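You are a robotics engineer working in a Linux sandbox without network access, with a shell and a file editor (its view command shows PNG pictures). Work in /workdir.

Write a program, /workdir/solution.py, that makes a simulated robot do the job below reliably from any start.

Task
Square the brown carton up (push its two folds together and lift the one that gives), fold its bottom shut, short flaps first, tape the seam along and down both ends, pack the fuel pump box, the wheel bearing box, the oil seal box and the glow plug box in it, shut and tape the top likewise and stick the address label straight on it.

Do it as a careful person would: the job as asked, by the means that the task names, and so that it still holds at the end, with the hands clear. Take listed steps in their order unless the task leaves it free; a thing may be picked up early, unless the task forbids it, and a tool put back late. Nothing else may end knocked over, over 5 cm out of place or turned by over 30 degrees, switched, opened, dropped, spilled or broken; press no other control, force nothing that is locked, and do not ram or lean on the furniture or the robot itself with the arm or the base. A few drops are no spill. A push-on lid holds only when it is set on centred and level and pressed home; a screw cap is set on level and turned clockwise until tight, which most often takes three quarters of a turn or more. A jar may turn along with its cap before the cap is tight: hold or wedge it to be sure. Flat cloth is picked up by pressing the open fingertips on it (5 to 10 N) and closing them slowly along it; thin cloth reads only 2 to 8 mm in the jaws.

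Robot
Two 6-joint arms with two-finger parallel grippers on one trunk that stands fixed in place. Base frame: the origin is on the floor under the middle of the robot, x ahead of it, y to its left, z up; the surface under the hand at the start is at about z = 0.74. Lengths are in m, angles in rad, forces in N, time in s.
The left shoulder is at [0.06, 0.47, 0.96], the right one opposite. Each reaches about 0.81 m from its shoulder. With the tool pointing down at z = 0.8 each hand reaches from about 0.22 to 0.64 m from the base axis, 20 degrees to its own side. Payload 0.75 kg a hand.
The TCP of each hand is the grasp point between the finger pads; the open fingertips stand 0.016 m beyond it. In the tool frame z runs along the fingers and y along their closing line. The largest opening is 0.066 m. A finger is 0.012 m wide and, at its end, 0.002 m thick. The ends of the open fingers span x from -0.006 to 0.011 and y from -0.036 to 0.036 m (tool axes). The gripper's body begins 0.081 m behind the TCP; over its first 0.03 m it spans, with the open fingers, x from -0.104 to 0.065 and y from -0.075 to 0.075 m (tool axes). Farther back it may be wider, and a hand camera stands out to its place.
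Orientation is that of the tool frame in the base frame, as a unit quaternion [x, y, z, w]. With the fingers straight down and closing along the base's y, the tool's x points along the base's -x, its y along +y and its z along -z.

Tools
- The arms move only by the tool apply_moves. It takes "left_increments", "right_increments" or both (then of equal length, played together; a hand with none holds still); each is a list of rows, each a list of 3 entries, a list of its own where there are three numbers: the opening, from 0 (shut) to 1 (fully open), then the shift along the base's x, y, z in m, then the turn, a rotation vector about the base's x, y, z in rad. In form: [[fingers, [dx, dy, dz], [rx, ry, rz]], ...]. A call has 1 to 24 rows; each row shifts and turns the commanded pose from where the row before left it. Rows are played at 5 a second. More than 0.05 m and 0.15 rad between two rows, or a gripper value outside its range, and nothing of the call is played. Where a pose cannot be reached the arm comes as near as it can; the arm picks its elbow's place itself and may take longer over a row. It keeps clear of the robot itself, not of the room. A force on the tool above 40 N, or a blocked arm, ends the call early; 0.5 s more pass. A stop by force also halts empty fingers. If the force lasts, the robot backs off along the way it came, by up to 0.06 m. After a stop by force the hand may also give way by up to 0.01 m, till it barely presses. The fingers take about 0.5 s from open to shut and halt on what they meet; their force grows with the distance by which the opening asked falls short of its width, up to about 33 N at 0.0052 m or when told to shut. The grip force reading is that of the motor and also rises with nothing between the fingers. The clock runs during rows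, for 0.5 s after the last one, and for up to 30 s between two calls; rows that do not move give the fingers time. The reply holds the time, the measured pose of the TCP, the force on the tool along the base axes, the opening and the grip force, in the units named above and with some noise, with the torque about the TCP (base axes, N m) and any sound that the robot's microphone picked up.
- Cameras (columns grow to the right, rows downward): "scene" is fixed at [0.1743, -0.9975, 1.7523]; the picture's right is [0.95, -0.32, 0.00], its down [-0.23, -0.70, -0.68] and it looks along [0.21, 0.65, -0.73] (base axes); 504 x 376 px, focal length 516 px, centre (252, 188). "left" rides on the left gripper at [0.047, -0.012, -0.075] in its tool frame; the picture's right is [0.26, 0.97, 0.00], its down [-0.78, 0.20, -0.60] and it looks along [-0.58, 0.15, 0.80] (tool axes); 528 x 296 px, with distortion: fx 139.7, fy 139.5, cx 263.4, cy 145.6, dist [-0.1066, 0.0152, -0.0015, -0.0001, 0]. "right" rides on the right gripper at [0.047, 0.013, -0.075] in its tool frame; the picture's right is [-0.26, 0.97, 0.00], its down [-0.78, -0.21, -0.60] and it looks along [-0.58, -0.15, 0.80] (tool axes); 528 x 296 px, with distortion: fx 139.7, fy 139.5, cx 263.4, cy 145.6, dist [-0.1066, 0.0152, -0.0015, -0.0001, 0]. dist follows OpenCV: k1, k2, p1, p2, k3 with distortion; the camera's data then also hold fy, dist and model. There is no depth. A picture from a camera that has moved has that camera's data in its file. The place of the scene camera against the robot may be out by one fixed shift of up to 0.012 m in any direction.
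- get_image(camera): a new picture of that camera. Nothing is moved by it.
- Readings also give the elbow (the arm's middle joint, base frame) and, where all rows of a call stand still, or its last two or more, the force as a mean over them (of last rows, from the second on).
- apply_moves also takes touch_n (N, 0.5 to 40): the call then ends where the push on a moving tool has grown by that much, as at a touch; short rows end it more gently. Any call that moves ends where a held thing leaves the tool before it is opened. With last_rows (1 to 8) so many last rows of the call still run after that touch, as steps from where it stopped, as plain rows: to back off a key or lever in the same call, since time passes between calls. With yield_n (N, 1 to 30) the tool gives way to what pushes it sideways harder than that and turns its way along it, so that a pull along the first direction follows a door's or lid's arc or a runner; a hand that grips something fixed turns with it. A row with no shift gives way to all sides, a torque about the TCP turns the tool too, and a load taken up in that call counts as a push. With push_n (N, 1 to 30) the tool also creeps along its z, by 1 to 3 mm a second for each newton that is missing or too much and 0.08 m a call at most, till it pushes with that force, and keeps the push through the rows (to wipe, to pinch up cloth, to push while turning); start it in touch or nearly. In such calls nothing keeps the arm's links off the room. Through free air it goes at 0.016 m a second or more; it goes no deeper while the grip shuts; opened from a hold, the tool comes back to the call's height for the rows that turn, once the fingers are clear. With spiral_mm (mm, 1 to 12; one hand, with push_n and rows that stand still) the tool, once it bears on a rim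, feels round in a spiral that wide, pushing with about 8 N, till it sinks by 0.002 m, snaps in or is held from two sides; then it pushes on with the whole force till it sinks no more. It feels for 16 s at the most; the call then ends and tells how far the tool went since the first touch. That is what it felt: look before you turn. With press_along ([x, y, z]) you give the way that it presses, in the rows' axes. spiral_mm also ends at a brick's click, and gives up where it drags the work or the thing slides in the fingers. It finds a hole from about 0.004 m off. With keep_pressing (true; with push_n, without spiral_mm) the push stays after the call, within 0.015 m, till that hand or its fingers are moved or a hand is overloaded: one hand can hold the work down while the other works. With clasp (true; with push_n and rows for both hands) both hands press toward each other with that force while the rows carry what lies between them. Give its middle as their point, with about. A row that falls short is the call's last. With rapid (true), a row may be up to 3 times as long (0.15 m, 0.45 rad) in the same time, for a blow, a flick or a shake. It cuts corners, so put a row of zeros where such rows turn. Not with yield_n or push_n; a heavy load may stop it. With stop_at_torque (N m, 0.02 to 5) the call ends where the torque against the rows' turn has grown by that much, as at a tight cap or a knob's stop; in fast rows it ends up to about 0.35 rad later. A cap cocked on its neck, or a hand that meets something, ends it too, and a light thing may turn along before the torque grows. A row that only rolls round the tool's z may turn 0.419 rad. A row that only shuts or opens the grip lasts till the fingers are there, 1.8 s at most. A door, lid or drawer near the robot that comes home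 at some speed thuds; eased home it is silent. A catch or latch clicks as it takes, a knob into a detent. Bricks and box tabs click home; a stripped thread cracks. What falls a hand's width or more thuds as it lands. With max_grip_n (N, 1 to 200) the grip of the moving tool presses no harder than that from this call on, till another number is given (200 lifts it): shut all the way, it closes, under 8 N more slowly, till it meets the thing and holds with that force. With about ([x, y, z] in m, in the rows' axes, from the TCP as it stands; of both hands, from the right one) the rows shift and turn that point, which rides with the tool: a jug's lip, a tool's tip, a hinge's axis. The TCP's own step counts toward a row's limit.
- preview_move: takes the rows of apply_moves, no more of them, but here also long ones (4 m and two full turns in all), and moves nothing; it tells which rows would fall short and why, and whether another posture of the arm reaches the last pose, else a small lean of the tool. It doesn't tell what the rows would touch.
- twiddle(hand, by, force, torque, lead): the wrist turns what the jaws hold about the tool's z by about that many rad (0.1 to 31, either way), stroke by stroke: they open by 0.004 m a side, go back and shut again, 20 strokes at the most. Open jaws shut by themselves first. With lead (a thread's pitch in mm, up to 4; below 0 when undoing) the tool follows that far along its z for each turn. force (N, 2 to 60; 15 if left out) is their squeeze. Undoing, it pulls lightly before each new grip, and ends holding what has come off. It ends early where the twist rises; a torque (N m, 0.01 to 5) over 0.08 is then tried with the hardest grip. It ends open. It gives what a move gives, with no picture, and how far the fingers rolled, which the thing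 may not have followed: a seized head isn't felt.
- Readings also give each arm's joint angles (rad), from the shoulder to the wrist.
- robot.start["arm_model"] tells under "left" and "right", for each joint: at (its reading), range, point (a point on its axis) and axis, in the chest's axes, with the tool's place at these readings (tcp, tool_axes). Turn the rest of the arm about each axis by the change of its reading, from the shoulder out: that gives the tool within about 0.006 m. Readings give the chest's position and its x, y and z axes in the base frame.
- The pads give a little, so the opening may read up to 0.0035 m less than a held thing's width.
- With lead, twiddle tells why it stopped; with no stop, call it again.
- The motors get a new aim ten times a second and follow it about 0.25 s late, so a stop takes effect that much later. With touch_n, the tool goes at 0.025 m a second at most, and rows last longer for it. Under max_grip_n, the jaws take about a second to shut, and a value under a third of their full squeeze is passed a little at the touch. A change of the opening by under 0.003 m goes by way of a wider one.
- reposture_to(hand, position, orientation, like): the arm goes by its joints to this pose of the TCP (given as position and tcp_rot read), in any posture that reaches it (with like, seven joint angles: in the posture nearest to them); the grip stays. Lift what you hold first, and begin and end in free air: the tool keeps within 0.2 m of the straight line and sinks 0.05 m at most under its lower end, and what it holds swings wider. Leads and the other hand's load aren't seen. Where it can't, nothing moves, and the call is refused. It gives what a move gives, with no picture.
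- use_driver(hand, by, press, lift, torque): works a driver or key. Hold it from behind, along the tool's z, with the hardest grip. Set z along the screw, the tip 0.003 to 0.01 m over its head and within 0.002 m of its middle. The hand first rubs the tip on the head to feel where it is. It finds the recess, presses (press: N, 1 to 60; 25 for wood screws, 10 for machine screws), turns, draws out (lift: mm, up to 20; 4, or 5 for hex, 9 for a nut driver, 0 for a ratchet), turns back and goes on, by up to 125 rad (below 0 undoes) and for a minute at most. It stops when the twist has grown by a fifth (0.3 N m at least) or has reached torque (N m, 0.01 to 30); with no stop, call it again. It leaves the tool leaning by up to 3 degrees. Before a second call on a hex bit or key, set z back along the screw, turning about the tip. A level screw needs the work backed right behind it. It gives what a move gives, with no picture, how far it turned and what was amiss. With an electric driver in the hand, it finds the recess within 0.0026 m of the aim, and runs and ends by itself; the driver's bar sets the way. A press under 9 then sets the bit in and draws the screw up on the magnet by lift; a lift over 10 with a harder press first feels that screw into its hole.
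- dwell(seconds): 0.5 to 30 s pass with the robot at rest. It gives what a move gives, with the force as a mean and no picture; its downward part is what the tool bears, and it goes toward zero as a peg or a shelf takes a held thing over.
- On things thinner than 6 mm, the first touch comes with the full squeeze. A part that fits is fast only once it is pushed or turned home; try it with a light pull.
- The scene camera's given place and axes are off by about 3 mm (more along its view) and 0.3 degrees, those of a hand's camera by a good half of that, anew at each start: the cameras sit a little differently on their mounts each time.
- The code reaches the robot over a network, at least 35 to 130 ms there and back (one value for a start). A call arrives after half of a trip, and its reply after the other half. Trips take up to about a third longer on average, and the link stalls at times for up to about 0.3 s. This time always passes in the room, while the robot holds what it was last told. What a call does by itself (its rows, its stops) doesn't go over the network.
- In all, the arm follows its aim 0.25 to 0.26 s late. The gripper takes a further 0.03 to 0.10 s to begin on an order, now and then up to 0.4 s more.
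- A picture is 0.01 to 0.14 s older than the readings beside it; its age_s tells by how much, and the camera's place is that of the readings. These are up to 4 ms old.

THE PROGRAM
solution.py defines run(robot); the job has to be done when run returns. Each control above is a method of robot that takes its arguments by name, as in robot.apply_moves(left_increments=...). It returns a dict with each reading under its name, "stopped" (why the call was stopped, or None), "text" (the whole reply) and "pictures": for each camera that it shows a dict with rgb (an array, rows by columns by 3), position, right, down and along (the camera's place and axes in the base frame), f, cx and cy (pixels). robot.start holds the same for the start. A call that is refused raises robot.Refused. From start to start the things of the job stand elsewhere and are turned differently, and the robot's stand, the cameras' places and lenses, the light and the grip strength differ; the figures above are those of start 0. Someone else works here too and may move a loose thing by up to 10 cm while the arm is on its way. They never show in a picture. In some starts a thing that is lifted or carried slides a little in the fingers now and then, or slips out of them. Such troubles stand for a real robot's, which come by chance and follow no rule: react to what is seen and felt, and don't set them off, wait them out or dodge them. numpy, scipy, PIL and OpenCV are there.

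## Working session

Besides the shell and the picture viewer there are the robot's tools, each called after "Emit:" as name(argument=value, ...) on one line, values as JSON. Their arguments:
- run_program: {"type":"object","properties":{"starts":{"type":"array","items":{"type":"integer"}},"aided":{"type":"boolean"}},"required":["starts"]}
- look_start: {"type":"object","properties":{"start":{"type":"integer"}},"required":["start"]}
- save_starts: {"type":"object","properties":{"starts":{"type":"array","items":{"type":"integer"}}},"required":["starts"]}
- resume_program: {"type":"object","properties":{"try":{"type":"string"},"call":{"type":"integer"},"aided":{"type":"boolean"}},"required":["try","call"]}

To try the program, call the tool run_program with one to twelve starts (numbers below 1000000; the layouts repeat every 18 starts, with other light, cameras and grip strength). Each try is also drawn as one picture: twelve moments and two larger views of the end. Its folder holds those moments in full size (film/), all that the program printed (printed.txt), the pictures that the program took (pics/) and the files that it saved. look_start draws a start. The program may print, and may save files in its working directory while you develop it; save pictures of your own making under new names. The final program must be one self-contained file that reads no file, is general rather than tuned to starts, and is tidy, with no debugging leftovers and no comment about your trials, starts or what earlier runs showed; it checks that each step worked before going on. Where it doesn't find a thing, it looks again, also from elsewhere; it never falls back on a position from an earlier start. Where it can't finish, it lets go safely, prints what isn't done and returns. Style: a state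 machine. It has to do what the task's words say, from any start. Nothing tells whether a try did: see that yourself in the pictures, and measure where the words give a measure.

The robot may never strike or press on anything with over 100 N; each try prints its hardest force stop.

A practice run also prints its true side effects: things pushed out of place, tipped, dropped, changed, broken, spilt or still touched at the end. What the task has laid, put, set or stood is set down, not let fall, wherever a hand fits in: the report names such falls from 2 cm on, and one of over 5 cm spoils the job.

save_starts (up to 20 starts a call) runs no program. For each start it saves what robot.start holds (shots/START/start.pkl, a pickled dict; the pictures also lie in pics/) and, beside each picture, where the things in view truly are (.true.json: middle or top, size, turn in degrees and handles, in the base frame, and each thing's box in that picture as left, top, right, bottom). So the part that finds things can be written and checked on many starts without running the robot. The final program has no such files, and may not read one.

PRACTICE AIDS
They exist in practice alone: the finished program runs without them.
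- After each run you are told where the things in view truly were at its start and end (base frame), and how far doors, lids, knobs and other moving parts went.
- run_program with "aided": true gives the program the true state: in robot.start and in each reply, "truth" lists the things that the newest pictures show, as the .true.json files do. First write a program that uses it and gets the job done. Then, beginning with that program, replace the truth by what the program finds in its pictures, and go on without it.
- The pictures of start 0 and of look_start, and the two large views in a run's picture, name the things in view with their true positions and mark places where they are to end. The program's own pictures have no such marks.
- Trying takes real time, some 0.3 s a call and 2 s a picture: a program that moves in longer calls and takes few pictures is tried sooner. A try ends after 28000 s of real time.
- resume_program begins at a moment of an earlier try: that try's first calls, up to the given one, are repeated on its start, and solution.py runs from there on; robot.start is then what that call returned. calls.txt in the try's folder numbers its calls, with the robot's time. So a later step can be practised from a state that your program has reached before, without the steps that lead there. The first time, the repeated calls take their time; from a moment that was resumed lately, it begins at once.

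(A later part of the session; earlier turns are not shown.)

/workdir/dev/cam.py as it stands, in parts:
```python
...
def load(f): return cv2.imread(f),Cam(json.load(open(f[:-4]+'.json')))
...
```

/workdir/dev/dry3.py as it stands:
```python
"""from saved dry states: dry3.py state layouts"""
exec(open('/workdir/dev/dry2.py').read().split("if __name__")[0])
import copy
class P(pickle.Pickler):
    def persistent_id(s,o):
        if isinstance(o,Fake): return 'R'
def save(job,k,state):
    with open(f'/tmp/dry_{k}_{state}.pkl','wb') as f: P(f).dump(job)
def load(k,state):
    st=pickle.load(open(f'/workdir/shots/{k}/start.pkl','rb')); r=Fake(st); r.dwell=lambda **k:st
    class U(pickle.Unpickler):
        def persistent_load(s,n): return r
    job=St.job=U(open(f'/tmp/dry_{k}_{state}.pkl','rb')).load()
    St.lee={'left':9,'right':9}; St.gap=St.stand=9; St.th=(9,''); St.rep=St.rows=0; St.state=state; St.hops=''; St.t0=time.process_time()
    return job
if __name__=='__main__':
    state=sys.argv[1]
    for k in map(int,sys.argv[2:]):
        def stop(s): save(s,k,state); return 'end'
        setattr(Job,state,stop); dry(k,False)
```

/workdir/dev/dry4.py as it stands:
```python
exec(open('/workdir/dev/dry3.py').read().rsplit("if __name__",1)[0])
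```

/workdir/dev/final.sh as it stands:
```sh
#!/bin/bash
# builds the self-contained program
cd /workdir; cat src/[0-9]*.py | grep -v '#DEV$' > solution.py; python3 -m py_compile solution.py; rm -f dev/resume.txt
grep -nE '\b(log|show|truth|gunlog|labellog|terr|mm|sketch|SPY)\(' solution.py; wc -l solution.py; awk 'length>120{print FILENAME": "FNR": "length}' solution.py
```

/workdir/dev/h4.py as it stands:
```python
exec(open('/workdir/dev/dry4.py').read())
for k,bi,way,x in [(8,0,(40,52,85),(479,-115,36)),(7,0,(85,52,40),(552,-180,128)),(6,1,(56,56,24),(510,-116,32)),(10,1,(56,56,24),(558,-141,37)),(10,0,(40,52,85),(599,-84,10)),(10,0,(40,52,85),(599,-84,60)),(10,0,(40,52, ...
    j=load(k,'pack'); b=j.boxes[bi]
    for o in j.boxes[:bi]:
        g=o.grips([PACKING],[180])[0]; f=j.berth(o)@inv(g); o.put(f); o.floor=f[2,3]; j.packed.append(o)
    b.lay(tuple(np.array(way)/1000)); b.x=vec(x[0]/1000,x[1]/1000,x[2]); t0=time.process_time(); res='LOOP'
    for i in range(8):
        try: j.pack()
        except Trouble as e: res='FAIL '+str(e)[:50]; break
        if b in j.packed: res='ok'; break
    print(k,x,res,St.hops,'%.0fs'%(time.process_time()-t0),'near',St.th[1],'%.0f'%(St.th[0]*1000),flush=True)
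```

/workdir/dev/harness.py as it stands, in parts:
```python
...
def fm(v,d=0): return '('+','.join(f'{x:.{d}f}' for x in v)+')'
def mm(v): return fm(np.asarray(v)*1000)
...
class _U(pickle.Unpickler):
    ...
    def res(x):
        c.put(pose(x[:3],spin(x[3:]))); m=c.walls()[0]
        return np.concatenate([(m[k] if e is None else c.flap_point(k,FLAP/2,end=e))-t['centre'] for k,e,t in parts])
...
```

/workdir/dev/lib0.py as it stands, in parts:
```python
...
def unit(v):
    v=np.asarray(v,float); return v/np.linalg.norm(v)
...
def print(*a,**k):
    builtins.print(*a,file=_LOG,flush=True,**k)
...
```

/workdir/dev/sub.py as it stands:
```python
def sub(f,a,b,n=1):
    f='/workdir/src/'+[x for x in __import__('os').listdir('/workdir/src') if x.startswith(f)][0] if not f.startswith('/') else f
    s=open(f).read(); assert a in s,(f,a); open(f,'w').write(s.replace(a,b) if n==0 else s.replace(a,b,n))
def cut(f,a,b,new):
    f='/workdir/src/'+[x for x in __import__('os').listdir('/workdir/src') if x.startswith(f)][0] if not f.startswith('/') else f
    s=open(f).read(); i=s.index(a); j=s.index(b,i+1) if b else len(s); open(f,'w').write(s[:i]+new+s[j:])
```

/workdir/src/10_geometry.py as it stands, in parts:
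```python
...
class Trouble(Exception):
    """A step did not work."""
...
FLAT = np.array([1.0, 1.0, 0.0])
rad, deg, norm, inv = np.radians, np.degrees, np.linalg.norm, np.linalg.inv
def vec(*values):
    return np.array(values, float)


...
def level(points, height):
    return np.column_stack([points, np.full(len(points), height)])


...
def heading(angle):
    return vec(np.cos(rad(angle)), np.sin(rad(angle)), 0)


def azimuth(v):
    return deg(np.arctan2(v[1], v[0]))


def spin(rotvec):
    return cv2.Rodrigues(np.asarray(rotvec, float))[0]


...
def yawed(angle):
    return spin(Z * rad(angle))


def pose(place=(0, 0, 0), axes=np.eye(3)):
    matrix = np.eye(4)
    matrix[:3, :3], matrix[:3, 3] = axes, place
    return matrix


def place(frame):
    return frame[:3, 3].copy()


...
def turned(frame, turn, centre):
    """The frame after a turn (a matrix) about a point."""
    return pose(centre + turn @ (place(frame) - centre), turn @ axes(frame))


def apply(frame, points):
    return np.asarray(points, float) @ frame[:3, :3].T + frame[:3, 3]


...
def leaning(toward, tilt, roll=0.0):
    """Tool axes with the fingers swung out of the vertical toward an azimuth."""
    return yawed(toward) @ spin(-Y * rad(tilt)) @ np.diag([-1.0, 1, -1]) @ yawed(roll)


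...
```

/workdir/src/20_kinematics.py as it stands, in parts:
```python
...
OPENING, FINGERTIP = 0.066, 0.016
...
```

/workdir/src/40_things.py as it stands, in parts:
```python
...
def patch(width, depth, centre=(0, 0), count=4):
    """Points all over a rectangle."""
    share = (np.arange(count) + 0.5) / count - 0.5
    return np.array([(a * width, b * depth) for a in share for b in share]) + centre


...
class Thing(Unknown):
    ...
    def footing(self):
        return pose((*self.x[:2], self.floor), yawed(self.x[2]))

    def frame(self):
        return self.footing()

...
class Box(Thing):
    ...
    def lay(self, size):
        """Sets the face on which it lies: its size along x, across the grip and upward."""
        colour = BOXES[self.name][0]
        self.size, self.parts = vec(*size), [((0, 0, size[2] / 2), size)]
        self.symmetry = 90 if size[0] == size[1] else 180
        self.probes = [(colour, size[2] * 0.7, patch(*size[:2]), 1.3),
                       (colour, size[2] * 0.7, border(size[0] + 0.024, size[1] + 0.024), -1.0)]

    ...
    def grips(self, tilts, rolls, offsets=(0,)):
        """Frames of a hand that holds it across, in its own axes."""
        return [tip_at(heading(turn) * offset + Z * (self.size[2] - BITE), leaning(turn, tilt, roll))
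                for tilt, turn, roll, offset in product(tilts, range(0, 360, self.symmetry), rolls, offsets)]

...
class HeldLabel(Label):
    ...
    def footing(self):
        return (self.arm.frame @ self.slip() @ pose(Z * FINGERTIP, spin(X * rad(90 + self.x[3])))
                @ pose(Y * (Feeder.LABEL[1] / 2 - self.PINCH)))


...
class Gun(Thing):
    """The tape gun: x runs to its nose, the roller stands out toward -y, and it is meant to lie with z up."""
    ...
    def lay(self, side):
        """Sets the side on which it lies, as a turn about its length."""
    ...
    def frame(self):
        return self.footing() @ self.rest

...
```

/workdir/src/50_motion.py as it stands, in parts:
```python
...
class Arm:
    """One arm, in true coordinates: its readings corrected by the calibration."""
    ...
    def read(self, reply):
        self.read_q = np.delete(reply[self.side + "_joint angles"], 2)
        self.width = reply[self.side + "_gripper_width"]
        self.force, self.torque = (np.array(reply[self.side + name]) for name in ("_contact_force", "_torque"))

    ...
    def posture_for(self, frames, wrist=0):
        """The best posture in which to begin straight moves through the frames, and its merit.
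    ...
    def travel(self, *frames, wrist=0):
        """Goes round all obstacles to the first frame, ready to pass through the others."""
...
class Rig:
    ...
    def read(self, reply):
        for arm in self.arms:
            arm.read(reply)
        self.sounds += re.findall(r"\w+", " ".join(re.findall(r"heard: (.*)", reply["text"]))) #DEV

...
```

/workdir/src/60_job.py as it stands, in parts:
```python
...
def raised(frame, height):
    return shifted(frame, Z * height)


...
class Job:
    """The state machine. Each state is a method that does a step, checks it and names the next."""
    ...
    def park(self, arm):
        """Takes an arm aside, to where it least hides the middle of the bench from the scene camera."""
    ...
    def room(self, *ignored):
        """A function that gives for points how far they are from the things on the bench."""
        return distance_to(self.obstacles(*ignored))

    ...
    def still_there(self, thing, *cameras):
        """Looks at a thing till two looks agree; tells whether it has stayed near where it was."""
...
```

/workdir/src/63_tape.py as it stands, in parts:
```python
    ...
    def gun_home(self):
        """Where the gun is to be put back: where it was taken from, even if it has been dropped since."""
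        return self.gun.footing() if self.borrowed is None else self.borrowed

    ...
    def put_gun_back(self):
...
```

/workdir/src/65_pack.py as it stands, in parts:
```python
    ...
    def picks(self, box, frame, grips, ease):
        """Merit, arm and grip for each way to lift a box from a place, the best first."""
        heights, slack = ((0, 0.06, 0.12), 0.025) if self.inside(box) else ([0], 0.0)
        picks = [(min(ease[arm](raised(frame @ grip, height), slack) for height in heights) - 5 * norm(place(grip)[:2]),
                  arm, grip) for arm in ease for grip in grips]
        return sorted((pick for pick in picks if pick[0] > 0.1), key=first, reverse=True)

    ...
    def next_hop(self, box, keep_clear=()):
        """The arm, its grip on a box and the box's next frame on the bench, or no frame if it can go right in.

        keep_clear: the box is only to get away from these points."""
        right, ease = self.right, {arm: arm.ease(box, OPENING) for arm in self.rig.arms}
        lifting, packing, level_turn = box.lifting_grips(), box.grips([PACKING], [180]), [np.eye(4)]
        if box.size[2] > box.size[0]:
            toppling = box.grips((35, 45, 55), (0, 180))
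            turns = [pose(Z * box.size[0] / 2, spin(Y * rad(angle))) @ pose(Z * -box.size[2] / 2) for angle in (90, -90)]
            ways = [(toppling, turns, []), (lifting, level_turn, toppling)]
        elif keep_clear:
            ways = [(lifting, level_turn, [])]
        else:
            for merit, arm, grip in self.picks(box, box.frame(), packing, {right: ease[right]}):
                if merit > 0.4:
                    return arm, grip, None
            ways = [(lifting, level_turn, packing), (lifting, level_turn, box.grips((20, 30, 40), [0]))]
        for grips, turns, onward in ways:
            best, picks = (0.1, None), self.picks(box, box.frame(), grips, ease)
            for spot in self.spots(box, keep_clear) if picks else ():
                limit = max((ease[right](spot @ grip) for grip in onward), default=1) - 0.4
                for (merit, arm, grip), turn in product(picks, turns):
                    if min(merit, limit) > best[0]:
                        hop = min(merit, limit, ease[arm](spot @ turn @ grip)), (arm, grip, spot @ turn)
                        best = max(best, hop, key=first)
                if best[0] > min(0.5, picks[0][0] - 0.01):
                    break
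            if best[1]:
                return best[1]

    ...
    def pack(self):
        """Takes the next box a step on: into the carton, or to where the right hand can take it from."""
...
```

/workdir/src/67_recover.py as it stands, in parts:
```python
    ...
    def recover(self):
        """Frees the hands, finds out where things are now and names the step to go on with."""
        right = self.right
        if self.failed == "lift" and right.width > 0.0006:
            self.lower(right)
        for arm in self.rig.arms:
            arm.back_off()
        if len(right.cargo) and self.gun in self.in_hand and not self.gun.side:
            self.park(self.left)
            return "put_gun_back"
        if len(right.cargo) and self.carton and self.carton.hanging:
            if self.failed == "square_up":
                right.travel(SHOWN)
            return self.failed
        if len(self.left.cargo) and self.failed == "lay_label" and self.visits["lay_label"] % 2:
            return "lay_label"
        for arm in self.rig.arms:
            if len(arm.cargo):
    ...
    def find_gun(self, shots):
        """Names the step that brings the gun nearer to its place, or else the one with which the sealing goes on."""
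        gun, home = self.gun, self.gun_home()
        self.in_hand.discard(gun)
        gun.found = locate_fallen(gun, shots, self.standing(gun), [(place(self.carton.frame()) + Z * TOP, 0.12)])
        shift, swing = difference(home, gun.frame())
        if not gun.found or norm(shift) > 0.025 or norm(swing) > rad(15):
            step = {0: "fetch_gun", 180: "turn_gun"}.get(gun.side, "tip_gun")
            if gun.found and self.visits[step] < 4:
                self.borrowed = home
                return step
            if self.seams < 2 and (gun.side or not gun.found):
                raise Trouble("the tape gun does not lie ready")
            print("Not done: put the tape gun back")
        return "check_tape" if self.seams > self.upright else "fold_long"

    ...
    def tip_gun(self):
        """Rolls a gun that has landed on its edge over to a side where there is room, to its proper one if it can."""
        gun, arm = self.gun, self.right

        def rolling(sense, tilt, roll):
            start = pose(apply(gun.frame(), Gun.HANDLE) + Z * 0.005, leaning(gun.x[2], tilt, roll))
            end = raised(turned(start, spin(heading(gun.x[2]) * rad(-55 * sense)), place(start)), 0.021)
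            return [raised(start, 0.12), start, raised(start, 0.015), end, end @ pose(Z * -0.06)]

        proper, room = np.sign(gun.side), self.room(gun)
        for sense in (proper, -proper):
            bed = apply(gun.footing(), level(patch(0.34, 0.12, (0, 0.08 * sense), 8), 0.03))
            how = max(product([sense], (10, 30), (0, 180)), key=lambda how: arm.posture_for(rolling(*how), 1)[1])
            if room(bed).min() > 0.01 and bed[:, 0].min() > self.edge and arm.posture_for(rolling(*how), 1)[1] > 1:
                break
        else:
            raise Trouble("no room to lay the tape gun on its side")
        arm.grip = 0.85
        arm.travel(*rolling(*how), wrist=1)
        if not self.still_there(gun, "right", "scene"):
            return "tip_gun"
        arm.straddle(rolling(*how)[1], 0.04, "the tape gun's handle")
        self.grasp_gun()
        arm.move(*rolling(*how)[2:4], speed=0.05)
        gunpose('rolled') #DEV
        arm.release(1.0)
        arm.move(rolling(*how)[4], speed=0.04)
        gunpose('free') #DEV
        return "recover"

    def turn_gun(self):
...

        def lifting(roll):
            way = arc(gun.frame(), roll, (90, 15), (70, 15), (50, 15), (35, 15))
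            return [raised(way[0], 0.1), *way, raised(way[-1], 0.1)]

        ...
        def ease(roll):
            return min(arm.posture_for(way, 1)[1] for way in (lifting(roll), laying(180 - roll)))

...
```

```bash
cd /workdir; python3 - <<'E'
exec(open('/workdir/dev/sub.py').read())
sub('65','''            turns = [pose(Z * box.size[0] / 2, spin(Y * rad(angle))) @ pose(Z * -box.size[2] / 2) for angle in (90, -90)]
''','''            turns = [pose(Z * box.size[0] / 2, yawed(turn) @ spin(Y * rad(angle))) @ pose(Z * -box.size[2] / 2)
                     for turn, angle in product((0, 180), (90, -90))]
''')
E
python3 dev/h4.py | head -1 &
(timeout 500 python3 dev/h3.py 3 60 > /tmp/f1.txt 2>&1 & timeout 500 python3 dev/h3.py 4 60 > /tmp/f2.txt 2>&1; wait); wait; cat /tmp/f1.txt /tmp/f2.txt | grep -c " ok "; cat /tmp/f1.txt /tmp/f2.txt | grep -v " ok " | cut -c1-170
```

```text
8 (479, -115, 36) LOOP  DRAG pump:l55 pump:r30 pump:r30 pump:r30 pump:r30 pump:r30 pump:r30 pump:r30 64s near addr 33
118
11 glow  (95,28,28) (533,-155)93 FAIL no way to bring the glow plug box to the carton  1s near addr 172
4 glow  (28,28,95) (580,-151)70 FAIL the right arm does not reach [ 0.58 -0.15  0.95]  DRAG plug:r15 1s near addr 189Traceback (most recent call last):
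  File "/workdir/dev/h4.py", line 11, in <module>
    print(k,x,res,St.hops,'%.0fs'%(time.process_time()-t0),'near',St.th[1],'%.0f'%(St.th[0]*1000),flush=True)
    ~~~~~^^^^^^^^^^^^^^^^^^^^^^^^^^^^^^^^^^^^^^^^^^^^^^^^^^^^^^^^^^^^^^^^^^^^^^^^^^^^^^^^^^^^^^^^^^^^^^^^^^^^
BrokenPipeError: [Errno 32] Broken pipe
Exception ignored on flushing sys.stdout:
BrokenPipeError: [Errno 32] Broken pipe
```

```bash
cd /workdir; cat > dev/h5.py <<'E'
exec(open('/workdir/dev/dry4.py').read())
j=load(8,'pack'); b=j.boxes[0]; b.lay((0.04,0.052,0.085)); b.x=vec(0.479,-0.115,36)
for i in range(3):
    j.pack(); print(St.hops,mm(b.x[:2]),b.x[2],mm(b.size))
ease={a:a.ease(b,OPENING) for a in j.rig.arms}
for m,a,g in j.picks(b,b.frame(),b.grips((35,45,55),(0,180)),ease): print(m,a.side,fm(g[:3,2],2),fm(g[:3,0],2))
E
python3 dev/h5.py
```

```text
 DRAG pump:l55 (529,-28) 36.0 (40,52,85)
 DRAG pump:l55 pump:r30 (551,-21) 29.999999999999993 (40,52,85)
 DRAG pump:l55 pump:r30 pump:r30 (551,-21) 29.999999999999993 (40,52,85)
0.8742117831836433 right (0.57,0.00,-0.82) (-0.82,0.00,-0.57)
```

```bash
cd /workdir; python3 - <<'E'
exec(open('/workdir/dev/sub.py').read())
sub('65','''            toppling = box.grips((35, 45, 55), (0, 180))
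''','')
sub('65','''ways = [(toppling, turns, []), (lifting, level_turn, toppling)]''','''ways = [(box.grips((35, 45, 55), (0, 180)), turns, []), (lifting, level_turn, box.grips([45], (0, 180)))]''')
E
python3 dev/h4.py 2>&1 | cut -c1-150 &
python3 dev/dry3.py take_gun 0 1 3 7 9 12 16 17 > /tmp/a.txt 2>&1; wait
cat > dev/h6.py <<'E'
"""fuzz: the gun lands on any side along its way; which recovery steps can be planned"""
exec(open('/workdir/dev/dry4.py').read())
gunpose=lambda *a:None; Job.grasp_gun=lambda s:s.in_hand.add(s.gun); Job.follow_gun=lambda *a:None; Arm.squeeze=lambda *a:None
rng=np.random.default_rng(int(sys.argv[1])); res=Counter()
for n in range(int(sys.argv[2])):
    k=rng.choice([0,1,3,7,9,12,16,17]); j=load(k,'pack'); g=j.gun; j.borrowed=g.footing(); x0=g.x.copy(); room=j.room(g); j.park(j.left)
    side=int(rng.choice([0,90,-90,180])); g.lay(side); far=rng.random()<0.4
    while True:
        t=rng.random()*far; g.x=np.r_[x0[:2]*(1-t)+t*vec(0.58,-0.33)+rng.normal(size=2)*0.035,x0[2]+rng.normal()*(70 if far else 20)]
        pts=apply(g.footing(),level(patch(0.3,0.06,count=8),0.03))
        if pts[:,0].min()>j.edge-0.02 and room(pts).min()>0.003: break
    step={0:'fetch_gun',180:'turn_gun'}.get(side,'tip_gun'); tag=f'{k} {step} {side} {mm(g.x[:2])}{g.x[2]:.0f}'
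    try: nx=getattr(j,step)(); nx=='put_gun_back' and j.put_gun_back(); r='ok'
    except Trouble as e: r='FAIL '+str(e)[:40]
    res[step,far,r[:4]]+=1
    if r!='ok': print(tag,r,flush=True)
for k in sorted(res): print(k,res[k])
E
timeout 400 python3 dev/h6.py 1 240 | tail -70
```

```text
8 (479, -115, 36) ok  DRAG pump:l55 pump:r30 pump:l45 pump:l15 pump:r10 10s near addr 2
7 (552, -180, 128) FAIL no way to bring the fuel pump box to the carton  bear:l0 plug:l30 seal:l0 5s near addr 4
6 (510, -116, 32) ok  seal:l15 DRAG bear:l55 bear:r15 bear:r10 9s near addr 24
10 (558, -141, 37) ok  DRAG bear:r38 bear:l30 bear:r10 6s near oil  7
10 (599, -84, 10) ok  pump:r30 pump:r45 pump:r40 pump:r10 7s near addr -10
10 (599, -84, 60) ok  pump:r30 pump:r45 pump:r40 pump:r10 5s near addr -10
10 (599, -84, 120) ok  DRAG pump:r30 pump:l55 pump:l40 pump:r40 pump:r10 13s near addr -10
17 turn_gun 180 (610,-352)-69 FAIL the right arm does not reach [ 0.58 -0.2
12 tip_gun -90 (499,-489)-185 FAIL no room to lay the tape gun on its side
0 tip_gun 90 (480,-456)-31 FAIL no room to lay the tape gun on its side
1 tip_gun 90 (588,-430)-64 FAIL no room to lay the tape gun on its side
16 turn_gun 180 (527,-571)229 FAIL the right arm does not reach [ 0.62 -0.4
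3 tip_gun -90 (568,-448)-103 FAIL no room to lay the tape gun on its side
7 turn_gun 180 (592,-348)-58 FAIL the right arm does not reach [ 0.54 -0.2
16 tip_gun -90 (618,-324)37 FAIL no room to lay the tape gun on its side
17 turn_gun 180 (567,-427)-71 FAIL the right arm does not reach [ 0.54 -0.3
7 tip_gun -90 (427,-466)-16 FAIL no room to lay the tape gun on its side
0 tip_gun 90 (442,-505)-66 FAIL no room to lay the tape gun on its side
16 tip_gun 90 (577,-358)48 FAIL no room to lay the tape gun on its side
17 turn_gun 180 (582,-472)-163 FAIL the right arm does not reach [ 0.71 -0.4
17 tip_gun 90 (591,-371)-139 FAIL no room to lay the tape gun on its side
12 turn_gun 180 (425,-508)-8 FAIL the right arm does not reach [ 0.3  -0.4
17 tip_gun -90 (573,-397)19 FAIL no room to lay the tape gun on its side
3 tip_gun 90 (529,-477)98 FAIL no room to lay the tape gun on its side
3 tip_gun -90 (428,-473)-7 FAIL no room to lay the tape gun on its side
17 tip_gun -90 (600,-515)-125 FAIL no room to lay the tape gun on its side
7 turn_gun 180 (497,-485)-3 FAIL the right arm does not reach [ 0.49 -0.5
0 tip_gun 90 (487,-614)51 FAIL no room to lay the tape gun on its side
7 tip_gun -90 (569,-381)-144 FAIL no room to lay the tape gun on its side
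1 turn_gun 180 (555,-312)-125 FAIL the right arm does not reach [ 0.64 -0.2
3 tip_gun -90 (537,-406)-164 FAIL no room to lay the tape gun on its side
16 tip_gun 90 (598,-293)36 FAIL no room to lay the tape gun on its side
('fetch_gun', False, 'ok') 49
('fetch_gun', True, 'ok') 23
('tip_gun', False, 'FAIL') 2
('tip_gun', False, 'ok') 64
('tip_gun', True, 'FAIL') 15
('tip_gun', True, 'ok') 24
('turn_gun', False, 'FAIL') 2
('turn_gun', False, 'ok') 33
('turn_gun', True, 'FAIL') 6
('turn_gun', True, 'ok') 22
```

```bash
cd /workdir; cat > dev/h7.py <<'E'
exec(open('/workdir/dev/dry4.py').read())
for k,side,x in [(12,-90,(499,-489,-185)),(0,90,(480,-456,-31)),(1,90,(588,-430,-64)),(3,-90,(568,-448,-103)),(16,-90,(618,-324,37)),(7,-90,(427,-466,-16)),(0,90,(442,-505,-66)),(16,90,(577,-358,48)),(17,-90,(573,-397,19)),(3,90,(529,-477,98)),(3,-90,(428,-473,-7)),(0,90,(487,-614,51)),(7,90,(598,-357,117))]:
    j=load(k,'pack'); gun=j.gun; arm=j.right; gun.lay(side); gun.x=vec(x[0]/1000,x[1]/1000,x[2]); room=j.room(gun)
    def rolling(sense, tilt, roll):
        start = pose(apply(gun.frame(), Gun.HANDLE) + Z * 0.005, leaning(gun.x[2], tilt, roll))
        end = raised(turned(start, spin(heading(gun.x[2]) * rad(-55 * sense)), place(start)), 0.021)
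        return [raised(start, 0.12), start, raised(start, 0.015), end, end @ pose(Z * -0.06)]
    out=f'{k} {side} {x}'
    for sense in (np.sign(side),-np.sign(side)):
        bed = apply(gun.footing(), level(patch(0.34, 0.12, (0, 0.08 * sense), 8), 0.03))
        out+=f' | room {room(bed).min()*1000:.0f} edge {(bed[:,0].min()-j.edge)*1000:.0f} '+' '.join('%.1f'%max(arm.posture_for(rolling(sense,t,r),1)[1] for r in (0,180)) for t in (-30,-10,10,30,45))
    print(out)
for k,x in [(12,(425,-508,-8)),(7,(497,-485,-3)),(17,(610,-352,-69)),(16,(527,-571,229))]:
    j=load(k,'pack'); gun=j.gun; j.borrowed=gun.footing(); gun.lay(180); gun.x=vec(x[0]/1000,x[1]/1000,x[2]); arm=j.right; tail,length=Gun.HANDLE-X*0.04,0.28
    def arc(frame, roll, *leans):
        course = unit(frame[:3, 0] * FLAT)
        return [pose(apply(frame, tail) + (course * (1 - np.sin(rad(lean))) + Z * np.cos(rad(lean))) * length, leaning(azimuth(course), tilt, roll)) for lean, tilt in leans]
    def lifting(roll,t):
        way = arc(gun.frame(), roll, (90, t), (70, t), (50, t), (35, t)); return [raised(way[0], 0.1), *way, raised(way[-1], 0.1)]
    def laying(roll):
        way = arc(j.gun_home(), roll, (35, 15), (15, 50), (30, 50), (45, 45), (60, 40), (75, 35), (89, 30)); return [raised(way[0], 0.1), raised(way[1], 0.03), *way[1:]]
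    print(k,x,[[ '%.2f'%arm.posture_for(lifting(r,t),1)[1] for t in (-15,0,15,30)] for r in (0,180)],['%.2f'%arm.posture_for(laying(180-r),1)[1] for r in (0,180)])
E
python3 dev/h7.py
```

```text
12 -90 (499, -489, -185) | room -14 edge 155 1.2 1.3 -1.0 -1.0 -1.0 | room 113 edge 141 1.2 1.3 -0.1 -1.0 -1.0
0 90 (480, -456, -31) | room -4 edge 70 -0.0 1.2 1.3 1.3 1.3 | room 126 edge -13 1.3 1.3 1.2 -1.0 -1.0
1 90 (588, -430, -64) | room -7 edge 299 -1.0 -1.0 -1.0 -1.0 -1.0 | room 6 edge 155 1.3 1.3 1.1 1.3 1.3
3 -90 (568, -448, -103) | room -3 edge 108 1.3 1.1 1.2 1.0 -1.0 | room -14 edge 264 -1.0 -1.0 -1.0 -1.0 -1.0
16 -90 (618, -324, 37) | room -14 edge 228 -1.0 -1.0 1.0 1.3 1.3 | room -3 edge 131 1.0 1.3 1.3 1.1 -1.0
7 -90 (427, -466, -16) | room 164 edge -2 1.3 1.3 1.3 -1.0 -1.0 | room 4 edge 43 1.3 1.3 1.3 1.2 1.2
0 90 (442, -505, -66) | room -3 edge 110 0.0 1.1 1.2 1.3 1.3 | room 97 edge -37 1.3 1.3 1.1 1.3 1.3
16 90 (577, -358, 48) | room -2 edge 91 1.2 1.3 1.3 -1.0 -1.0 | room -14 edge 210 -1.0 -1.0 -0.1 1.2 1.3
17 -90 (573, -397, 19) | room -2 edge 198 -1.0 1.2 1.3 1.1 1.2 | room -2 edge 146 1.1 1.3 1.3 1.0 -1.0
3 90 (529, -477, 98) | room 8 edge 80 1.3 0.0 1.3 1.3 1.1 | room 42 edge 239 -1.0 -1.0 -1.0 -1.0 -1.0
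3 -90 (428, -473, -7) | room 163 edge -33 1.3 1.3 1.3 -1.0 -1.0 | room 16 edge -13 1.3 1.3 1.3 1.1 1.1
0 90 (487, -614, 51) | room 81 edge -7 1.3 1.3 -1.0 1.3 1.3 | room 144 edge 118 -1.0 -1.0 -1.0 -1.0 -0.0
7 90 (598, -357, 117) | room -4 edge 163 1.2 1.1 1.0 -1.0 -1.0 | room -14 edge 306 -1.0 -1.0 -1.0 -1.0 -1.0
12 (425, -508, -8) [['1.23', '1.28', '1.02', '-1.00'], ['-1.00', '-1.00', '0.01', '0.99']] ['1.19', '1.27']
7 (497, -485, -3) [['1.06', '1.29', '1.11', '-1.00'], ['-1.00', '-1.00', '-1.00', '-0.00']] ['-1.00', '1.04']
17 (610, -352, -69) [['-1.00', '-1.00', '-1.00', '-1.00'], ['-1.00', '-1.00', '-1.00', '-1.00']] ['0.00', '1.05']
16 (527, -571, 229) [['1.26', '1.17', '-1.00', '-1.00'], ['1.26', '1.18', '-1.00', '-1.00']] ['1.22', '1.27']
```

```bash
cd /workdir; python3 - <<'E'
exec(open('/workdir/dev/sub.py').read())
cut('67','        proper, room = np.sign','        arm.grip = 0.85','''        proper, room = np.sign(gun.side), self.room(gun)
        for gap, sense in product((0.02, -0.01), (proper, -proper)):
            bed = apply(gun.footing(), level(patch(0.2, 0.1, (0.07, 0.065 * sense), 8), 0.03))
            how = max(product([sense], (10, 20, 30, 0), (0, 180)), key=ease)
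            if room(bed).min() > gap and bed[:, 0].min() > self.edge + gap and ease(how) > 1:
                break
        else:
            raise Trouble("no room to lay the tape gun on its side")
''')
sub('67','''end @ pose(Z * -0.06)]

''','''end @ pose(Z * -0.06)]

        def ease(how):
            return min(arm.posture_for(rolling(*how), 1)[1], 1.15)

''')
cut('67','        def lifting(roll):','        if not self.still_there(gun, "right", "scene"):\n            return "turn_gun"','''        def lifting(roll, tilt):
            way = arc(gun.frame(), roll, *product((90, 70, 50, 35), [tilt]))
            return [raised(way[0], 0.1), *way, raised(way[-1], 0.1)]

        def laying(roll, tilt):
            way = arc(self.gun_home(), 180 - roll, (15, 50), (30, 50), (45, 45), (60, 40), (75, 35), (89, 30))
            return [raised(arc(self.gun_home(), 180 - roll, (35, tilt))[0], 0.1), raised(way[0], 0.03), *way]

        def ease(how):
            return min(1.15, *(arm.posture_for(way, 1)[1] for way in (lifting(*how), laying(*how))))

        how, arm.grip = max(product((0, 180), (15, 0)), key=ease), 0.75
        arm.travel(*lifting(*how), wrist=1)
''')
sub('67','lifting(roll)','lifting(*how)',0); sub('67','laying(180 - roll)','laying(*how)',0)
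E
sed -n '/def tip_gun/,/def lower/p' src/67_recover.py | grep -v '#DEV'; timeout 400 python3 dev/h6.py 1 240 | tail -70
```

```text
    def tip_gun(self):
        """Rolls a gun that has landed on its edge over to a side where there is room, to its proper one if it can."""
        gun, arm = self.gun, self.right

        def rolling(sense, tilt, roll):
            start = pose(apply(gun.frame(), Gun.HANDLE) + Z * 0.005, leaning(gun.x[2], tilt, roll))
            end = raised(turned(start, spin(heading(gun.x[2]) * rad(-55 * sense)), place(start)), 0.021)
            return [raised(start, 0.12), start, raised(start, 0.015), end, end @ pose(Z * -0.06)]

        def ease(how):
            return min(arm.posture_for(rolling(*how), 1)[1], 1.15)

        proper, room = np.sign(gun.side), self.room(gun)
        for gap, sense in product((0.02, -0.01), (proper, -proper)):
            bed = apply(gun.footing(), level(patch(0.2, 0.1, (0.07, 0.065 * sense), 8), 0.03))
            how = max(product([sense], (10, 20, 30, 0), (0, 180)), key=ease)
            if room(bed).min() > gap and bed[:, 0].min() > self.edge + gap and ease(how) > 1:
                break
        else:
            raise Trouble("no room to lay the tape gun on its side")
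        arm.grip = 0.85
        arm.travel(*rolling(*how), wrist=1)
        if not self.still_there(gun, "right", "scene"):
            return "tip_gun"
        arm.straddle(rolling(*how)[1], 0.04, "the tape gun's handle")
        self.grasp_gun()
        arm.move(*rolling(*how)[2:4], speed=0.05)
        arm.release(1.0)
        arm.move(rolling(*how)[4], speed=0.04)
        return "recover"

    def turn_gun(self):
        """Lifts an upturned gun by its tail, loosely so that it swivels, and lays it down the other way round."""
        gun, arm, tail, length = self.gun, self.right, Gun.HANDLE - X * 0.04, 0.28

        def arc(frame, roll, *leans):
            """The hand's frames while the gun rests on its nose: for each, the gun's and the hand's tilt."""
            course = unit(frame[:3, 0] * FLAT)
            return [pose(apply(frame, tail) + (course * (1 - np.sin(rad(lean))) + Z * np.cos(rad(lean))) * length,
                         leaning(azimuth(course), tilt, roll)) for lean, tilt in leans]

        def lifting(roll, tilt):
            way = arc(gun.frame(), roll, *product((90, 70, 50, 35), [tilt]))
            return [raised(way[0], 0.1), *way, raised(way[-1], 0.1)]

        def laying(roll, tilt):
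            way = arc(self.gun_home(), 180 - roll, (15, 50), (30, 50), (45, 45), (60, 40), (75, 35), (89, 30))
            return [raised(arc(self.gun_home(), 180 - roll, (35, tilt))[0], 0.1), raised(way[0], 0.03), *way]

        def ease(how):
            return min(1.15, *(arm.posture_for(way, 1)[1] for way in (lifting(*how), laying(*how))))

        how, arm.grip = max(product((0, 180), (15, 0)), key=ease), 0.75
        arm.travel(*lifting(*how), wrist=1)
        if not self.still_there(gun, "right", "scene"):
            return "turn_gun"
        arm.straddle(lifting(*how)[1], 0.04, "the tape gun's handle")
        self.grasp_gun()
        try:
            arm.squeeze(8)
            arm.loads["gun"] = (-Z * 2.5, np.zeros(3))
            arm.move(*lifting(*how)[2:], speed=0.06)
            arm.take([place(arm.frame) - Z * 0.12, place(arm.frame) - Z * 0.22], 0.07)
            arm.travel(*laying(*how))
            arm.move(*laying(*how)[1:3], speed=0.05)
            arm.move(*laying(*how)[3:], speed=0.05)
        finally:
            arm.squeeze(200)
        arm.release(0.75)
        return "recover"

    def lower(self, arm):
17 turn_gun 180 (610,-352)-69 FAIL the right arm does not reach [ 0.58 -0.2
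7 turn_gun 180 (592,-348)-58 FAIL the right arm does not reach [ 0.54 -0.2
17 turn_gun 180 (567,-427)-71 FAIL the right arm does not reach [ 0.54 -0.3
17 turn_gun 180 (582,-472)-163 FAIL the right arm does not reach [ 0.71 -0.4
17 tip_gun 90 (591,-371)-139 FAIL no room to lay the tape gun on its side
17 tip_gun -90 (600,-515)-125 FAIL no room to lay the tape gun on its side
7 turn_gun 180 (497,-485)-3 FAIL the right arm does not reach [ 0.49 -0.5
7 tip_gun -90 (569,-381)-144 FAIL no room to lay the tape gun on its side
1 turn_gun 180 (555,-312)-125 FAIL the right arm does not reach [ 0.64 -0.2
('fetch_gun', False, 'ok') 49
('fetch_gun', True, 'ok') 23
('tip_gun', False, 'ok') 66
('tip_gun', True, 'FAIL') 3
('tip_gun', True, 'ok') 36
('turn_gun', False, 'FAIL') 1
('turn_gun', False, 'ok') 34
('turn_gun', True, 'FAIL') 5
('turn_gun', True, 'ok') 23
```

```bash
cd /workdir; dev/final.sh; python3 -m pyflakes solution.py 2>&1 | head; python3 - <<'E'
import ast,re,collections
s=open('/workdir/solution.py').read(); t=ast.parse(s); words=collections.Counter(re.findall(r'\w+',s))
names=set()
for n in ast.walk(t):
    if isinstance(n,(ast.FunctionDef,ast.ClassDef)): names.add(n.name)
    if isinstance(n,ast.Name) and isinstance(n.ctx,ast.Store): names.add(n.id)
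    if isinstance(n,ast.Attribute) and isinstance(n.ctx,ast.Store): names.add(n.attr)
    if isinstance(n,ast.arg): names.add(n.arg)
print('once:',[n for n in names if words[n]==1])
for f in ast.walk(t):
    if isinstance(f,ast.FunctionDef):
        st={n.id for n in ast.walk(f) if isinstance(n,ast.Name) and isinstance(n.ctx,ast.Store)}|{a.arg for a in f.args.args}; ld={n.id for n in ast.walk(f) if isinstance(n,ast.Name) and isinstance(n.ctx,ast.Load)}
        if st-ld-{'_','self'}: print(f.name,st-ld-{'_','self'})
E
cat src/30_vision.py src/64_turn.py | grep -v '#DEV$'
```

```text
2444 solution.py
python3.13: No module named pyflakes
once: ['project']
spread {'across'}
# ---------------------------------------------------------------- fitting shapes to pictures

class Unknown:
    """Numbers to be estimated, with what is believed of them beforehand."""

    def __init__(self, value, spread=0.0):
        self.x = np.array(value, float)
        self.believe(spread)

    def believe(self, spread):
        self.mean, self.spread = self.x.copy(), np.broadcast_to(spread, self.x.shape).astype(float)


@lru_cache
def pixel_rays(lens, width, height):
    """Unit rays, in the camera's axes, of every second pixel."""
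    fx, fy, cx, cy, k1, k2 = lens[:6]
    x, y = np.meshgrid((np.arange(0, width, 2) + 0.5 - cx) / fx, (np.arange(0, height, 2) + 0.5 - cy) / fy)
    true, seen = np.linspace(0, 3, 300), np.hypot(x, y) + 1e-9
    scale = np.interp(seen, true * (1 + k1 * true ** 2 + k2 * true ** 4), true) / seen
    rays = np.dstack([x * scale, y * scale, np.ones_like(x)])
    return (rays / norm(rays, axis=2, keepdims=True)).astype(np.float32)


class Shot:
    """One picture. Its camera's frame follows the calibration."""

    def __init__(self, picture, mount, gains, balls, arm=None):
        self.rgb = np.asarray(picture["rgb"], np.uint8)
        self.size = vec(*self.rgb.shape[1::-1])
        self.given = pose(picture["position"], np.column_stack([picture[k] for k in ("right", "down", "along")]))
        self.lens = (picture["f"], picture.get("fy", picture["f"]), picture["cx"], picture["cy"],
                     *picture.get("dist", [0] * 5)[:4])
        self.mount, self.gains, self.side = mount, gains, arm and arm.side
        self.unknowns = [mount]
        if arm:
            self.q, self.offsets, self.play = arm.read_q, arm.offsets, Unknown(np.zeros(6), JOINT_PLAY)
            self.given = inv(forward(arm.side, self.q)) @ self.given
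            self.unknowns += [self.offsets, self.play]
        image = self.rgb.astype(np.float32)
        self.smooth = cv2.GaussianBlur(image, (0, 0), 0.6)
        self.level = cv2.GaussianBlur(image.mean(2), (0, 0), 2.5) + 25
        self.robot, self.matches = self.robot_depth(balls), {}

    @cached_property
    def hsv(self):
        """Its colours with the camera's cast taken out."""
        image = self.smooth * self.gains
        image = np.where(self.smooth > 248, image.max(2, keepdims=True), image)
        return cv2.cvtColor((image / 255).astype(np.float32), cv2.COLOR_RGB2HSV)

    def frame(self):
        frame = self.given @ pose(self.mount.x[:3], spin(self.mount.x[3:]))
        return forward(self.side, self.q + self.offsets.x + self.play.x) @ frame if self.side else frame

    def pixels(self, local):
        """Pixels of points that are given in the camera's axes."""
        fx, fy, cx, cy, k1, k2, p1, p2 = self.lens
        depth = np.maximum(local[..., 2], 1e-4)
        x, y = local[..., 0] / depth, local[..., 1] / depth
        r2 = np.minimum(x * x + y * y, 30)
        gain = 1 + k1 * r2 + k2 * r2 * r2
        return np.stack([(x * gain + 2 * p1 * x * y + p2 * (r2 + 2 * x * x)) * fx + cx,
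                         (y * gain + 2 * p2 * x * y + p1 * (r2 + 2 * y * y)) * fy + cy], -1)

    def project(self, points):
        return self.pixels(apply(inv(self.frame()), points))

    @staticmethod
    def sample(image, pixels):
        grid = np.asarray(pixels, np.float32).reshape(-1, pixels.shape[-2], 2)
        values = cv2.remap(image, grid, None, cv2.INTER_LINEAR, borderMode=cv2.BORDER_REPLICATE)
        return values.reshape(pixels.shape[:-1] + image.shape[2:])

    def robot_depth(self, balls):
        """For each pixel, how far away the robot is if that is what it shows."""
        rays = pixel_rays(self.lens, *self.size)
        depth = np.full(rays.shape[:2], 9.0, np.float32)
        for centre, radius in zip(apply(inv(self.frame()), balls[:, :3]), balls[:, 3]):
            distance = norm(centre)
            if distance > radius * 1.05:
                cone = min(np.arcsin(radius / distance) * 1.5 + 0.03, 1.5)
                hit = rays @ (centre / distance).astype(np.float32) > np.cos(cone)
                depth[hit] = np.minimum(depth[hit], distance)
        depth = cv2.resize(depth, self.rgb.shape[1::-1], interpolation=cv2.INTER_NEAREST)
        colourful = np.ptp(self.smooth, axis=2) > 24
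        grey = ((self.smooth.max(2) < 115) & ~colourful).astype(np.uint8)
        grey = cv2.dilate(cv2.morphologyEx(grey, cv2.MORPH_OPEN, np.ones((3, 3))), np.ones((7, 7)))
        return np.where(grey > 0, depth, np.float32(9))

    def shows(self, local, pixels):
        """Whether points lie in the picture and in front of the robot."""
        inside = (pixels > 2).all(-1) & (pixels < self.size - 3).all(-1) & (local[..., 2] > 0.015)
        return inside & (self.sample(self.robot, pixels) > norm(local, axis=-1))

    def colour(self, name):
        """From 0 to 1, how well each pixel matches a named colour."""
        if name not in self.matches:
            match = 1.0
            for channel, (low, high, soft) in enumerate(COLOURS[name]):
                off = self.hsv[..., channel] - (low + high) / 2
                off = wrap(off) if channel == 0 else off
                match = match * np.clip(((high - low) / 2 - np.abs(off)) / soft + 0.5, 0, 1)
            self.matches[name] = match.astype(np.float32)
        return self.matches[name]

    def look_at(self, image, points):
        """An image's values at points of the room, and which of the points can be seen."""
        local = apply(inv(self.frame()), points)
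        pixels = self.pixels(local)
        return self.sample(image, pixels), self.shows(local, pixels)


JOINT_PLAY = rad(vec(0.12, 0.1, 0.12, 0.3, 0.3, 0.25))
ANY_HUE = (-400, 400, 1)
COLOURS = {"red": ((-15, 12, 5), (0.33, 2, 0.15), (0.2, 2, 0.1)),
           "orange": ((20, 40, 4), (0.72, 2, 0.08), (0.45, 2, 0.15)),
           "yellow": ((38, 68, 4), (0.45, 2, 0.15), (0.35, 2, 0.15)),
           "green": ((80, 175, 15), (0.17, 2, 0.1), (0.15, 2, 0.08)),
           "blue": ((200, 255, 10), (0.25, 2, 0.15), (0.22, 2, 0.1)),
           "tan": ((28, 46, 4), (0.2, 0.68, 0.08), (0.5, 2, 0.2)),
           "brown": ((12, 46, 5), (0.3, 0.85, 0.1), (0.15, 2, 0.1)),
           "white": (ANY_HUE, (-1, 0.2, 0.08), (0.6, 2, 0.15)),
           "dark": (ANY_HUE, (-1, 2, 0.1), (-1, 0.33, 0.12))}


def hidden(eye, points, faces):
    """Which points lie behind one of the faces (each a corner and two sides)."""
    corner, a, b = faces[:, 0], faces[:, 1], faces[:, 2]
    normal, rays = np.cross(a, b), points - eye
    depth = ((corner - eye) * normal).sum(1) / (rays @ normal.T + 1e-15)
    behind = (depth > 0) & (depth < 1 - 0.004 / norm(rays, axis=1, keepdims=True))
    for dual in (np.cross(b, normal), np.cross(normal, a)):
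        dual = dual / (normal * normal).sum(1, keepdims=True)
        share = ((eye - corner) * dual).sum(1) + depth * (rays @ dual.T)
        behind &= (share > 0) & (share < 1)
    return behind.any(1)


def slopes(function, unknowns, free):
    """The derivatives of a function by all free numbers; it depends on the given unknowns only."""
    value = function()
    result = np.zeros((len(free),) + value.shape)
    for row, (unknown, index) in enumerate(free):
        if unknown in unknowns:
            unknown.x[index] += 1e-5
            result[row] = (function() - value) / 1e-5
            unknown.x[index] -= 1e-5
    return value, result


class Evidence:
    """The contrast across each visible piece of edge, and how the free numbers move that piece.

    Steps of the free numbers are counted in units of their spread."""
    PITCH = 0.5

    def __init__(self, things, shots, unknowns, reach, others=()):
        self.free = [(u, i) for u in unknowns for i in np.flatnonzero(u.spread)]
        self.spread = vec(*[u.spread[i] for u, i in self.free])
        self.start = vec(*[u.x[i] - u.mean[i] for u, i in self.free]) / self.spread
        self.offsets = np.arange(-reach, reach + 0.01, self.PITCH)
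        shapes = [slopes(thing.edges, [thing], self.free) for thing in things]
        edges, motion = np.concatenate([s[0] for s in shapes]), np.concatenate([s[1] for s in shapes], 1)
        faces = np.concatenate([thing.faces() for thing in (*things, *others)])
        parts = [self.measure(shot, edges, motion, faces) for shot in shots]
        self.shot = np.repeat(np.arange(len(shots)), [len(part[0]) for part in parts])
        self.edge, self.pixels, self.slope, self.contrast = (np.concatenate(p) for p in zip(*parts))
        self.slope *= self.spread

    def measure(self, shot, edges, motion, faces):
        view, swing = slopes(lambda: inv(shot.frame()), shot.unknowns, self.free)
        share = np.linspace(0, 1, 61)[1::2]
        points = edges[:, None, 0] + share[:, None] * (edges[:, None, 1] - edges[:, None, 0])
        local = apply(view, points)
        pixels = shot.pixels(local)
        run = np.cumsum(norm(np.gradient(pixels, axis=1), axis=2), 1) / 3.5 + 0.5
        edge, at = np.nonzero((np.diff(np.floor(run), axis=1, prepend=0) > 0) & shot.shows(local, pixels))
        seen = ~hidden(place(shot.frame()), points[edge, at], faces)
        edge, at = edge[seen], at[seen]
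        points, local, pixels = points[edge, at], local[edge, at], pixels[edge, at]
        if not len(edge):
            return edge, pixels, np.zeros((0, len(self.free))), np.zeros((0, len(self.offsets)))
        lens = np.stack([shot.pixels(local + d * 1e-5) - pixels for d in (X, Y, Z)], -1) / 1e-5
        along = np.einsum("nij,nj->ni", lens, (edges[edge, 1] - edges[edge, 0]) @ axes(view).T)
        along /= norm(along, axis=1, keepdims=True) + 1e-12
        across = along[:, ::-1] * [-1, 1]
        weight = share[at, None]
        moves = (motion[:, edge, 0] * (1 - weight) + motion[:, edge, 1] * weight) @ axes(view).T
        moves += np.einsum("fij,nj->fni", swing[:, :3, :3], points) + swing[:, None, :3, 3]
        slope = np.einsum("ni,nij,fnj->nf", across, lens, moves, optimize=True)
        steps = np.arange(self.offsets[0] - 1, self.offsets[-1] + 1.01, self.PITCH)
        line = pixels[:, None] + across[:, None] * steps[:, None]
        profile = sum(shot.sample(shot.smooth, line + along[:, None] * k) for k in (-3, -1, 1, 3)) / 4
        change, line = profile[:, 4:] - profile[:, :-4], line[:, 2:-2]
        tint = change - change.mean(2, keepdims=True)
        contrast = (norm(change, axis=2) + 2 * norm(tint, axis=2)) / shot.sample(shot.level, line)
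        around = cv2.blur(contrast, (15, 1), borderType=cv2.BORDER_REFLECT)
        contrast = contrast ** 2 / (contrast ** 2 + (0.08 + 1.2 * around) ** 2)
        return edge, pixels, slope, np.where(shot.shows(local[:, None], line), contrast, 0.2)

    def score(self, steps, contrast):
        index = np.rint(steps @ self.slope.T / self.PITCH).astype(int) + len(self.offsets) // 2
        values = contrast[np.arange(len(contrast)), np.clip(index, 0, len(self.offsets) - 1)]
        return values.sum(1) - 1.5 * ((self.start + steps) ** 2).sum(1)

    def search(self, width):
        """The best step that a random search finds."""
        random, count = np.random.default_rng(0), len(self.free)
        contrast = cv2.GaussianBlur(cv2.dilate(self.contrast, np.ones((1, 3))), (7, 1), 1.5)
        contrast[:, [0, -1]] = 0.15
        steps = random.normal(size=(3000, count)) * width * random.random((3000, 1)) ** 0.5
        steps[0] = 0
        for _ in range(14):
            best = steps[np.argsort(-self.score(steps, contrast))[:25]]
            noise = random.normal(size=(600, count)) * width * 0.05 ** random.random((600, 1))
            noise *= random.random((600, count)) < random.uniform(0.1, 0.8, (600, 1))
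            steps = np.vstack([best, np.repeat(best, 24, 0) + noise])
        return best[0]

    def polish(self, step):
        """The step that lays the edges on the nearest ridges of contrast."""
        ridges = self.contrast ** 4
        for blur in np.geomspace(1.5, 0.7, 10):
            near = ridges * np.exp(-0.5 * ((self.offsets - (self.slope @ step)[:, None]) / blur) ** 2)
            total = near.sum(1) + 1e-9
            weighted = self.slope.T * (0.5 * total / (total + 0.1))
            step = np.linalg.solve(weighted @ self.slope + np.eye(len(step)),
                                   weighted @ (near @ self.offsets / total) - self.start)
        return step

    def take(self, step):
        for (unknown, index), change in zip(self.free, step * self.spread):
            unknown.x[index] += change

    def support(self):
        """For each piece of edge, the contrast right at it."""
        return self.contrast[:, np.abs(self.offsets) < 0.9].max(1)

    def quality(self):
        return self.support().sum() / (len(self.edge) + 5)


def fit(things, shots, unknowns, reaches=(16, 8), others=()):
    """Adjusts the unknowns till the things' edges lie on those in the pictures."""
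    for stage, reach in enumerate((*reaches, 5)):
        evidence = Evidence(things, shots, unknowns, reach, others)
        if len(evidence.edge):
            step = evidence.search(0.4 ** stage) if stage < len(reaches) else np.zeros(len(evidence.free))
            evidence.take(evidence.polish(step))
    return Evidence(things, shots, [], 5, others)


    # -------- turning over

    def turn_over(self):
        """Clasps the carton between the fingertips of both hands and rolls it over onto its bottom."""
        carton, left, right = self.carton, self.left, self.right
        start, pivot = carton.frame(), Z * -0.03
        across, height = start[:3, 1], TOP
        goal = pose(self.workplace() + Z * (BENCH + height), yawed(COURSE))
        first, last = start @ pose(pivot), goal @ pose(-pivot)
        shares = np.r_[0, np.linspace(0, 1, 13), 1]
        lifts = np.r_[0, np.full(13, 0.105), -0.003]
        shift, swing = difference(first, last)
        spots = [pose(place(first) + shift * share + Z * lift, spin(swing * share) @ axes(first))
                 for share, lift in zip(shares, lifts)]

        def rolling(sense, camera):
            tools = [spin(Y * sense * rad(180 * share - 25)) @ spin(X * rad(20 - 40 * share)) @ pointing(-Y, X * camera)
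                     for share in shares]
            return [spot @ tip_at(Y * (WIDTH / 2 + CARD), tool) for spot, tool in zip(spots, tools)]

        def pivoting(turn, tilt, roll):
            tool = leaning(azimuth(across) + turn, tilt, roll)
            return [tip_at(apply(spot, Y * -(WIDTH / 2 + CARD)), tool) for spot in spots]

        ways = {right: right.choose([rolling(*how) for how in product((1, -1), (1, -1))]),
                left: left.choose([pivoting(*how) for how in product((15, 30, 45), (55, 70, 85), (0, 90, -90))])}
        inward = {left: across, right: -across}
        left.grip, right.grip = 0.0, 1.0
        for arm, way in ways.items():
            arm.travel(shifted(way[0], inward[arm] * -0.024), *way)
            arm.move(shifted(way[0], inward[arm] * -0.01))
            arm.settle()
        self.rig.move({arm: way[:1] for arm, way in ways.items()})
        self.rig.send({arm: arm.pressing(inward[arm] * 10) for arm in ways})
        off = difference(left.aim, left.frame)[0] - difference(right.aim, right.frame)[0]
        off -= across * (off @ across)
        sense = np.sign(difference(*ways[right][1:3])[1] @ across)
        ways[left] = [shifted(frame, spin(across * sense * np.pi * share) @ off)
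                      for frame, share in zip(ways[left], shares)]
        for part, speed in ((slice(1, 2), 0.07), (slice(2, 8), 0.12), (slice(8, -1), 0.12), (slice(-1, None), 0.05)):
            self.rig.move({arm: way[part] for arm, way in ways.items()}, speed)
            for arm in ways:
                arm.settle(Z, 0.003)
        self.rig.send({arm: arm.pressing(np.zeros(3)) for arm in ways})
        self.rig.move({arm: [shifted(arm.aim, inward[arm] * -0.035 + Z * 0.01)] for arm in ways})
        carton.x[6:] = 180 - carton.x[6], *carton.flaps[LOWER, [LEFT, FAR, RIGHT, NEAR]], 90, 90, 90, 90
        carton.put(goal)
        self.upright = True
        for arm in ways:
            arm.let_up(inward[arm] * -0.01 + Z * 0.06)
        self.follow(self.look("right", "left", "scene"), shift=0.012, turn=4, corner=1.5, flaps=3)
        return "spread"

    def spread(self):
        """Pinches both long flaps and bends them outward at once, so that a hand fits in between them."""
        carton, left, right = self.carton, self.left, self.right
        course, across, _ = axes(carton.frame()).T
        bends = {left: (LEFT, -38), right: (RIGHT, -48)}

        def arc(arm, along, slant, side):
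            (wall, bend), frames = bends[arm], []
            for angle in np.linspace(carton.flaps[UPPER, wall], bend, 7):
                rim, hinge = (carton.flap_point(wall, reach, along, angle) for reach in (FLAP, 0))
                down = unit(hinge - rim)
                tool = facing(pointing(course * np.tan(rad(slant)) + down, np.cross(down, course)), course * side)
                frames.append(tip_at(rim + down * 0.028, tool))
            return [frames[0] @ pose(Z * -0.065), *frames]

        options = {left: product((0.045, 0.065), (-25, -32, -40, -50), [1]), right: product([0.01], (15, 25), (1, -1))}
        ways = {arm: arm.choose([arc(arm, *how) for how in options[arm]]) for arm in bends}
        for arm, way in ways.items():
            arm.grip = 0.45
            arm.travel(*way)
        before = carton.frame()
        self.follow(self.look("right", "left", "scene"), shift=0.004, turn=2, corner=1, flaps=2)
        ways = {arm: [carton.frame() @ inv(before) @ frame for frame in way] for arm, way in ways.items()}
        for arm, way in ways.items():
            arm.move(way[1] @ pose(Z * -0.045))
            arm.settle()
            arm.move(way[1], speed=0.05)
            arm.grip = 0.0
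        self.rig.play({arm: [arm.aim_q] * 4 for arm in ways})
        if not all(0.0008 < arm.width < 0.0048 for arm in ways):
            raise Trouble("a hand missed its flap")
        self.rig.move({arm: way[2:] for arm, way in ways.items()}, speed=0.05)
        self.rig.robot.dwell(seconds=CREASING)
        self.rig.move({arm: way[-2:3:-1] for arm, way in ways.items()}, speed=0.05)
        left.grip = right.grip = 0.3
        self.rig.play({arm: [arm.aim_q] * 2 for arm in ways})
        self.rig.move({arm: [shifted(arm.aim, arm.aim[:3, 2] * -0.06)] for arm in ways})
        for wall, bend in bends.values():
            carton.flaps[UPPER, wall] = bend / 2
        self.follow(self.look("right", "left", "scene"), corner=1, flaps=vec(5, 1, 5, 1))
        return "pack"
```

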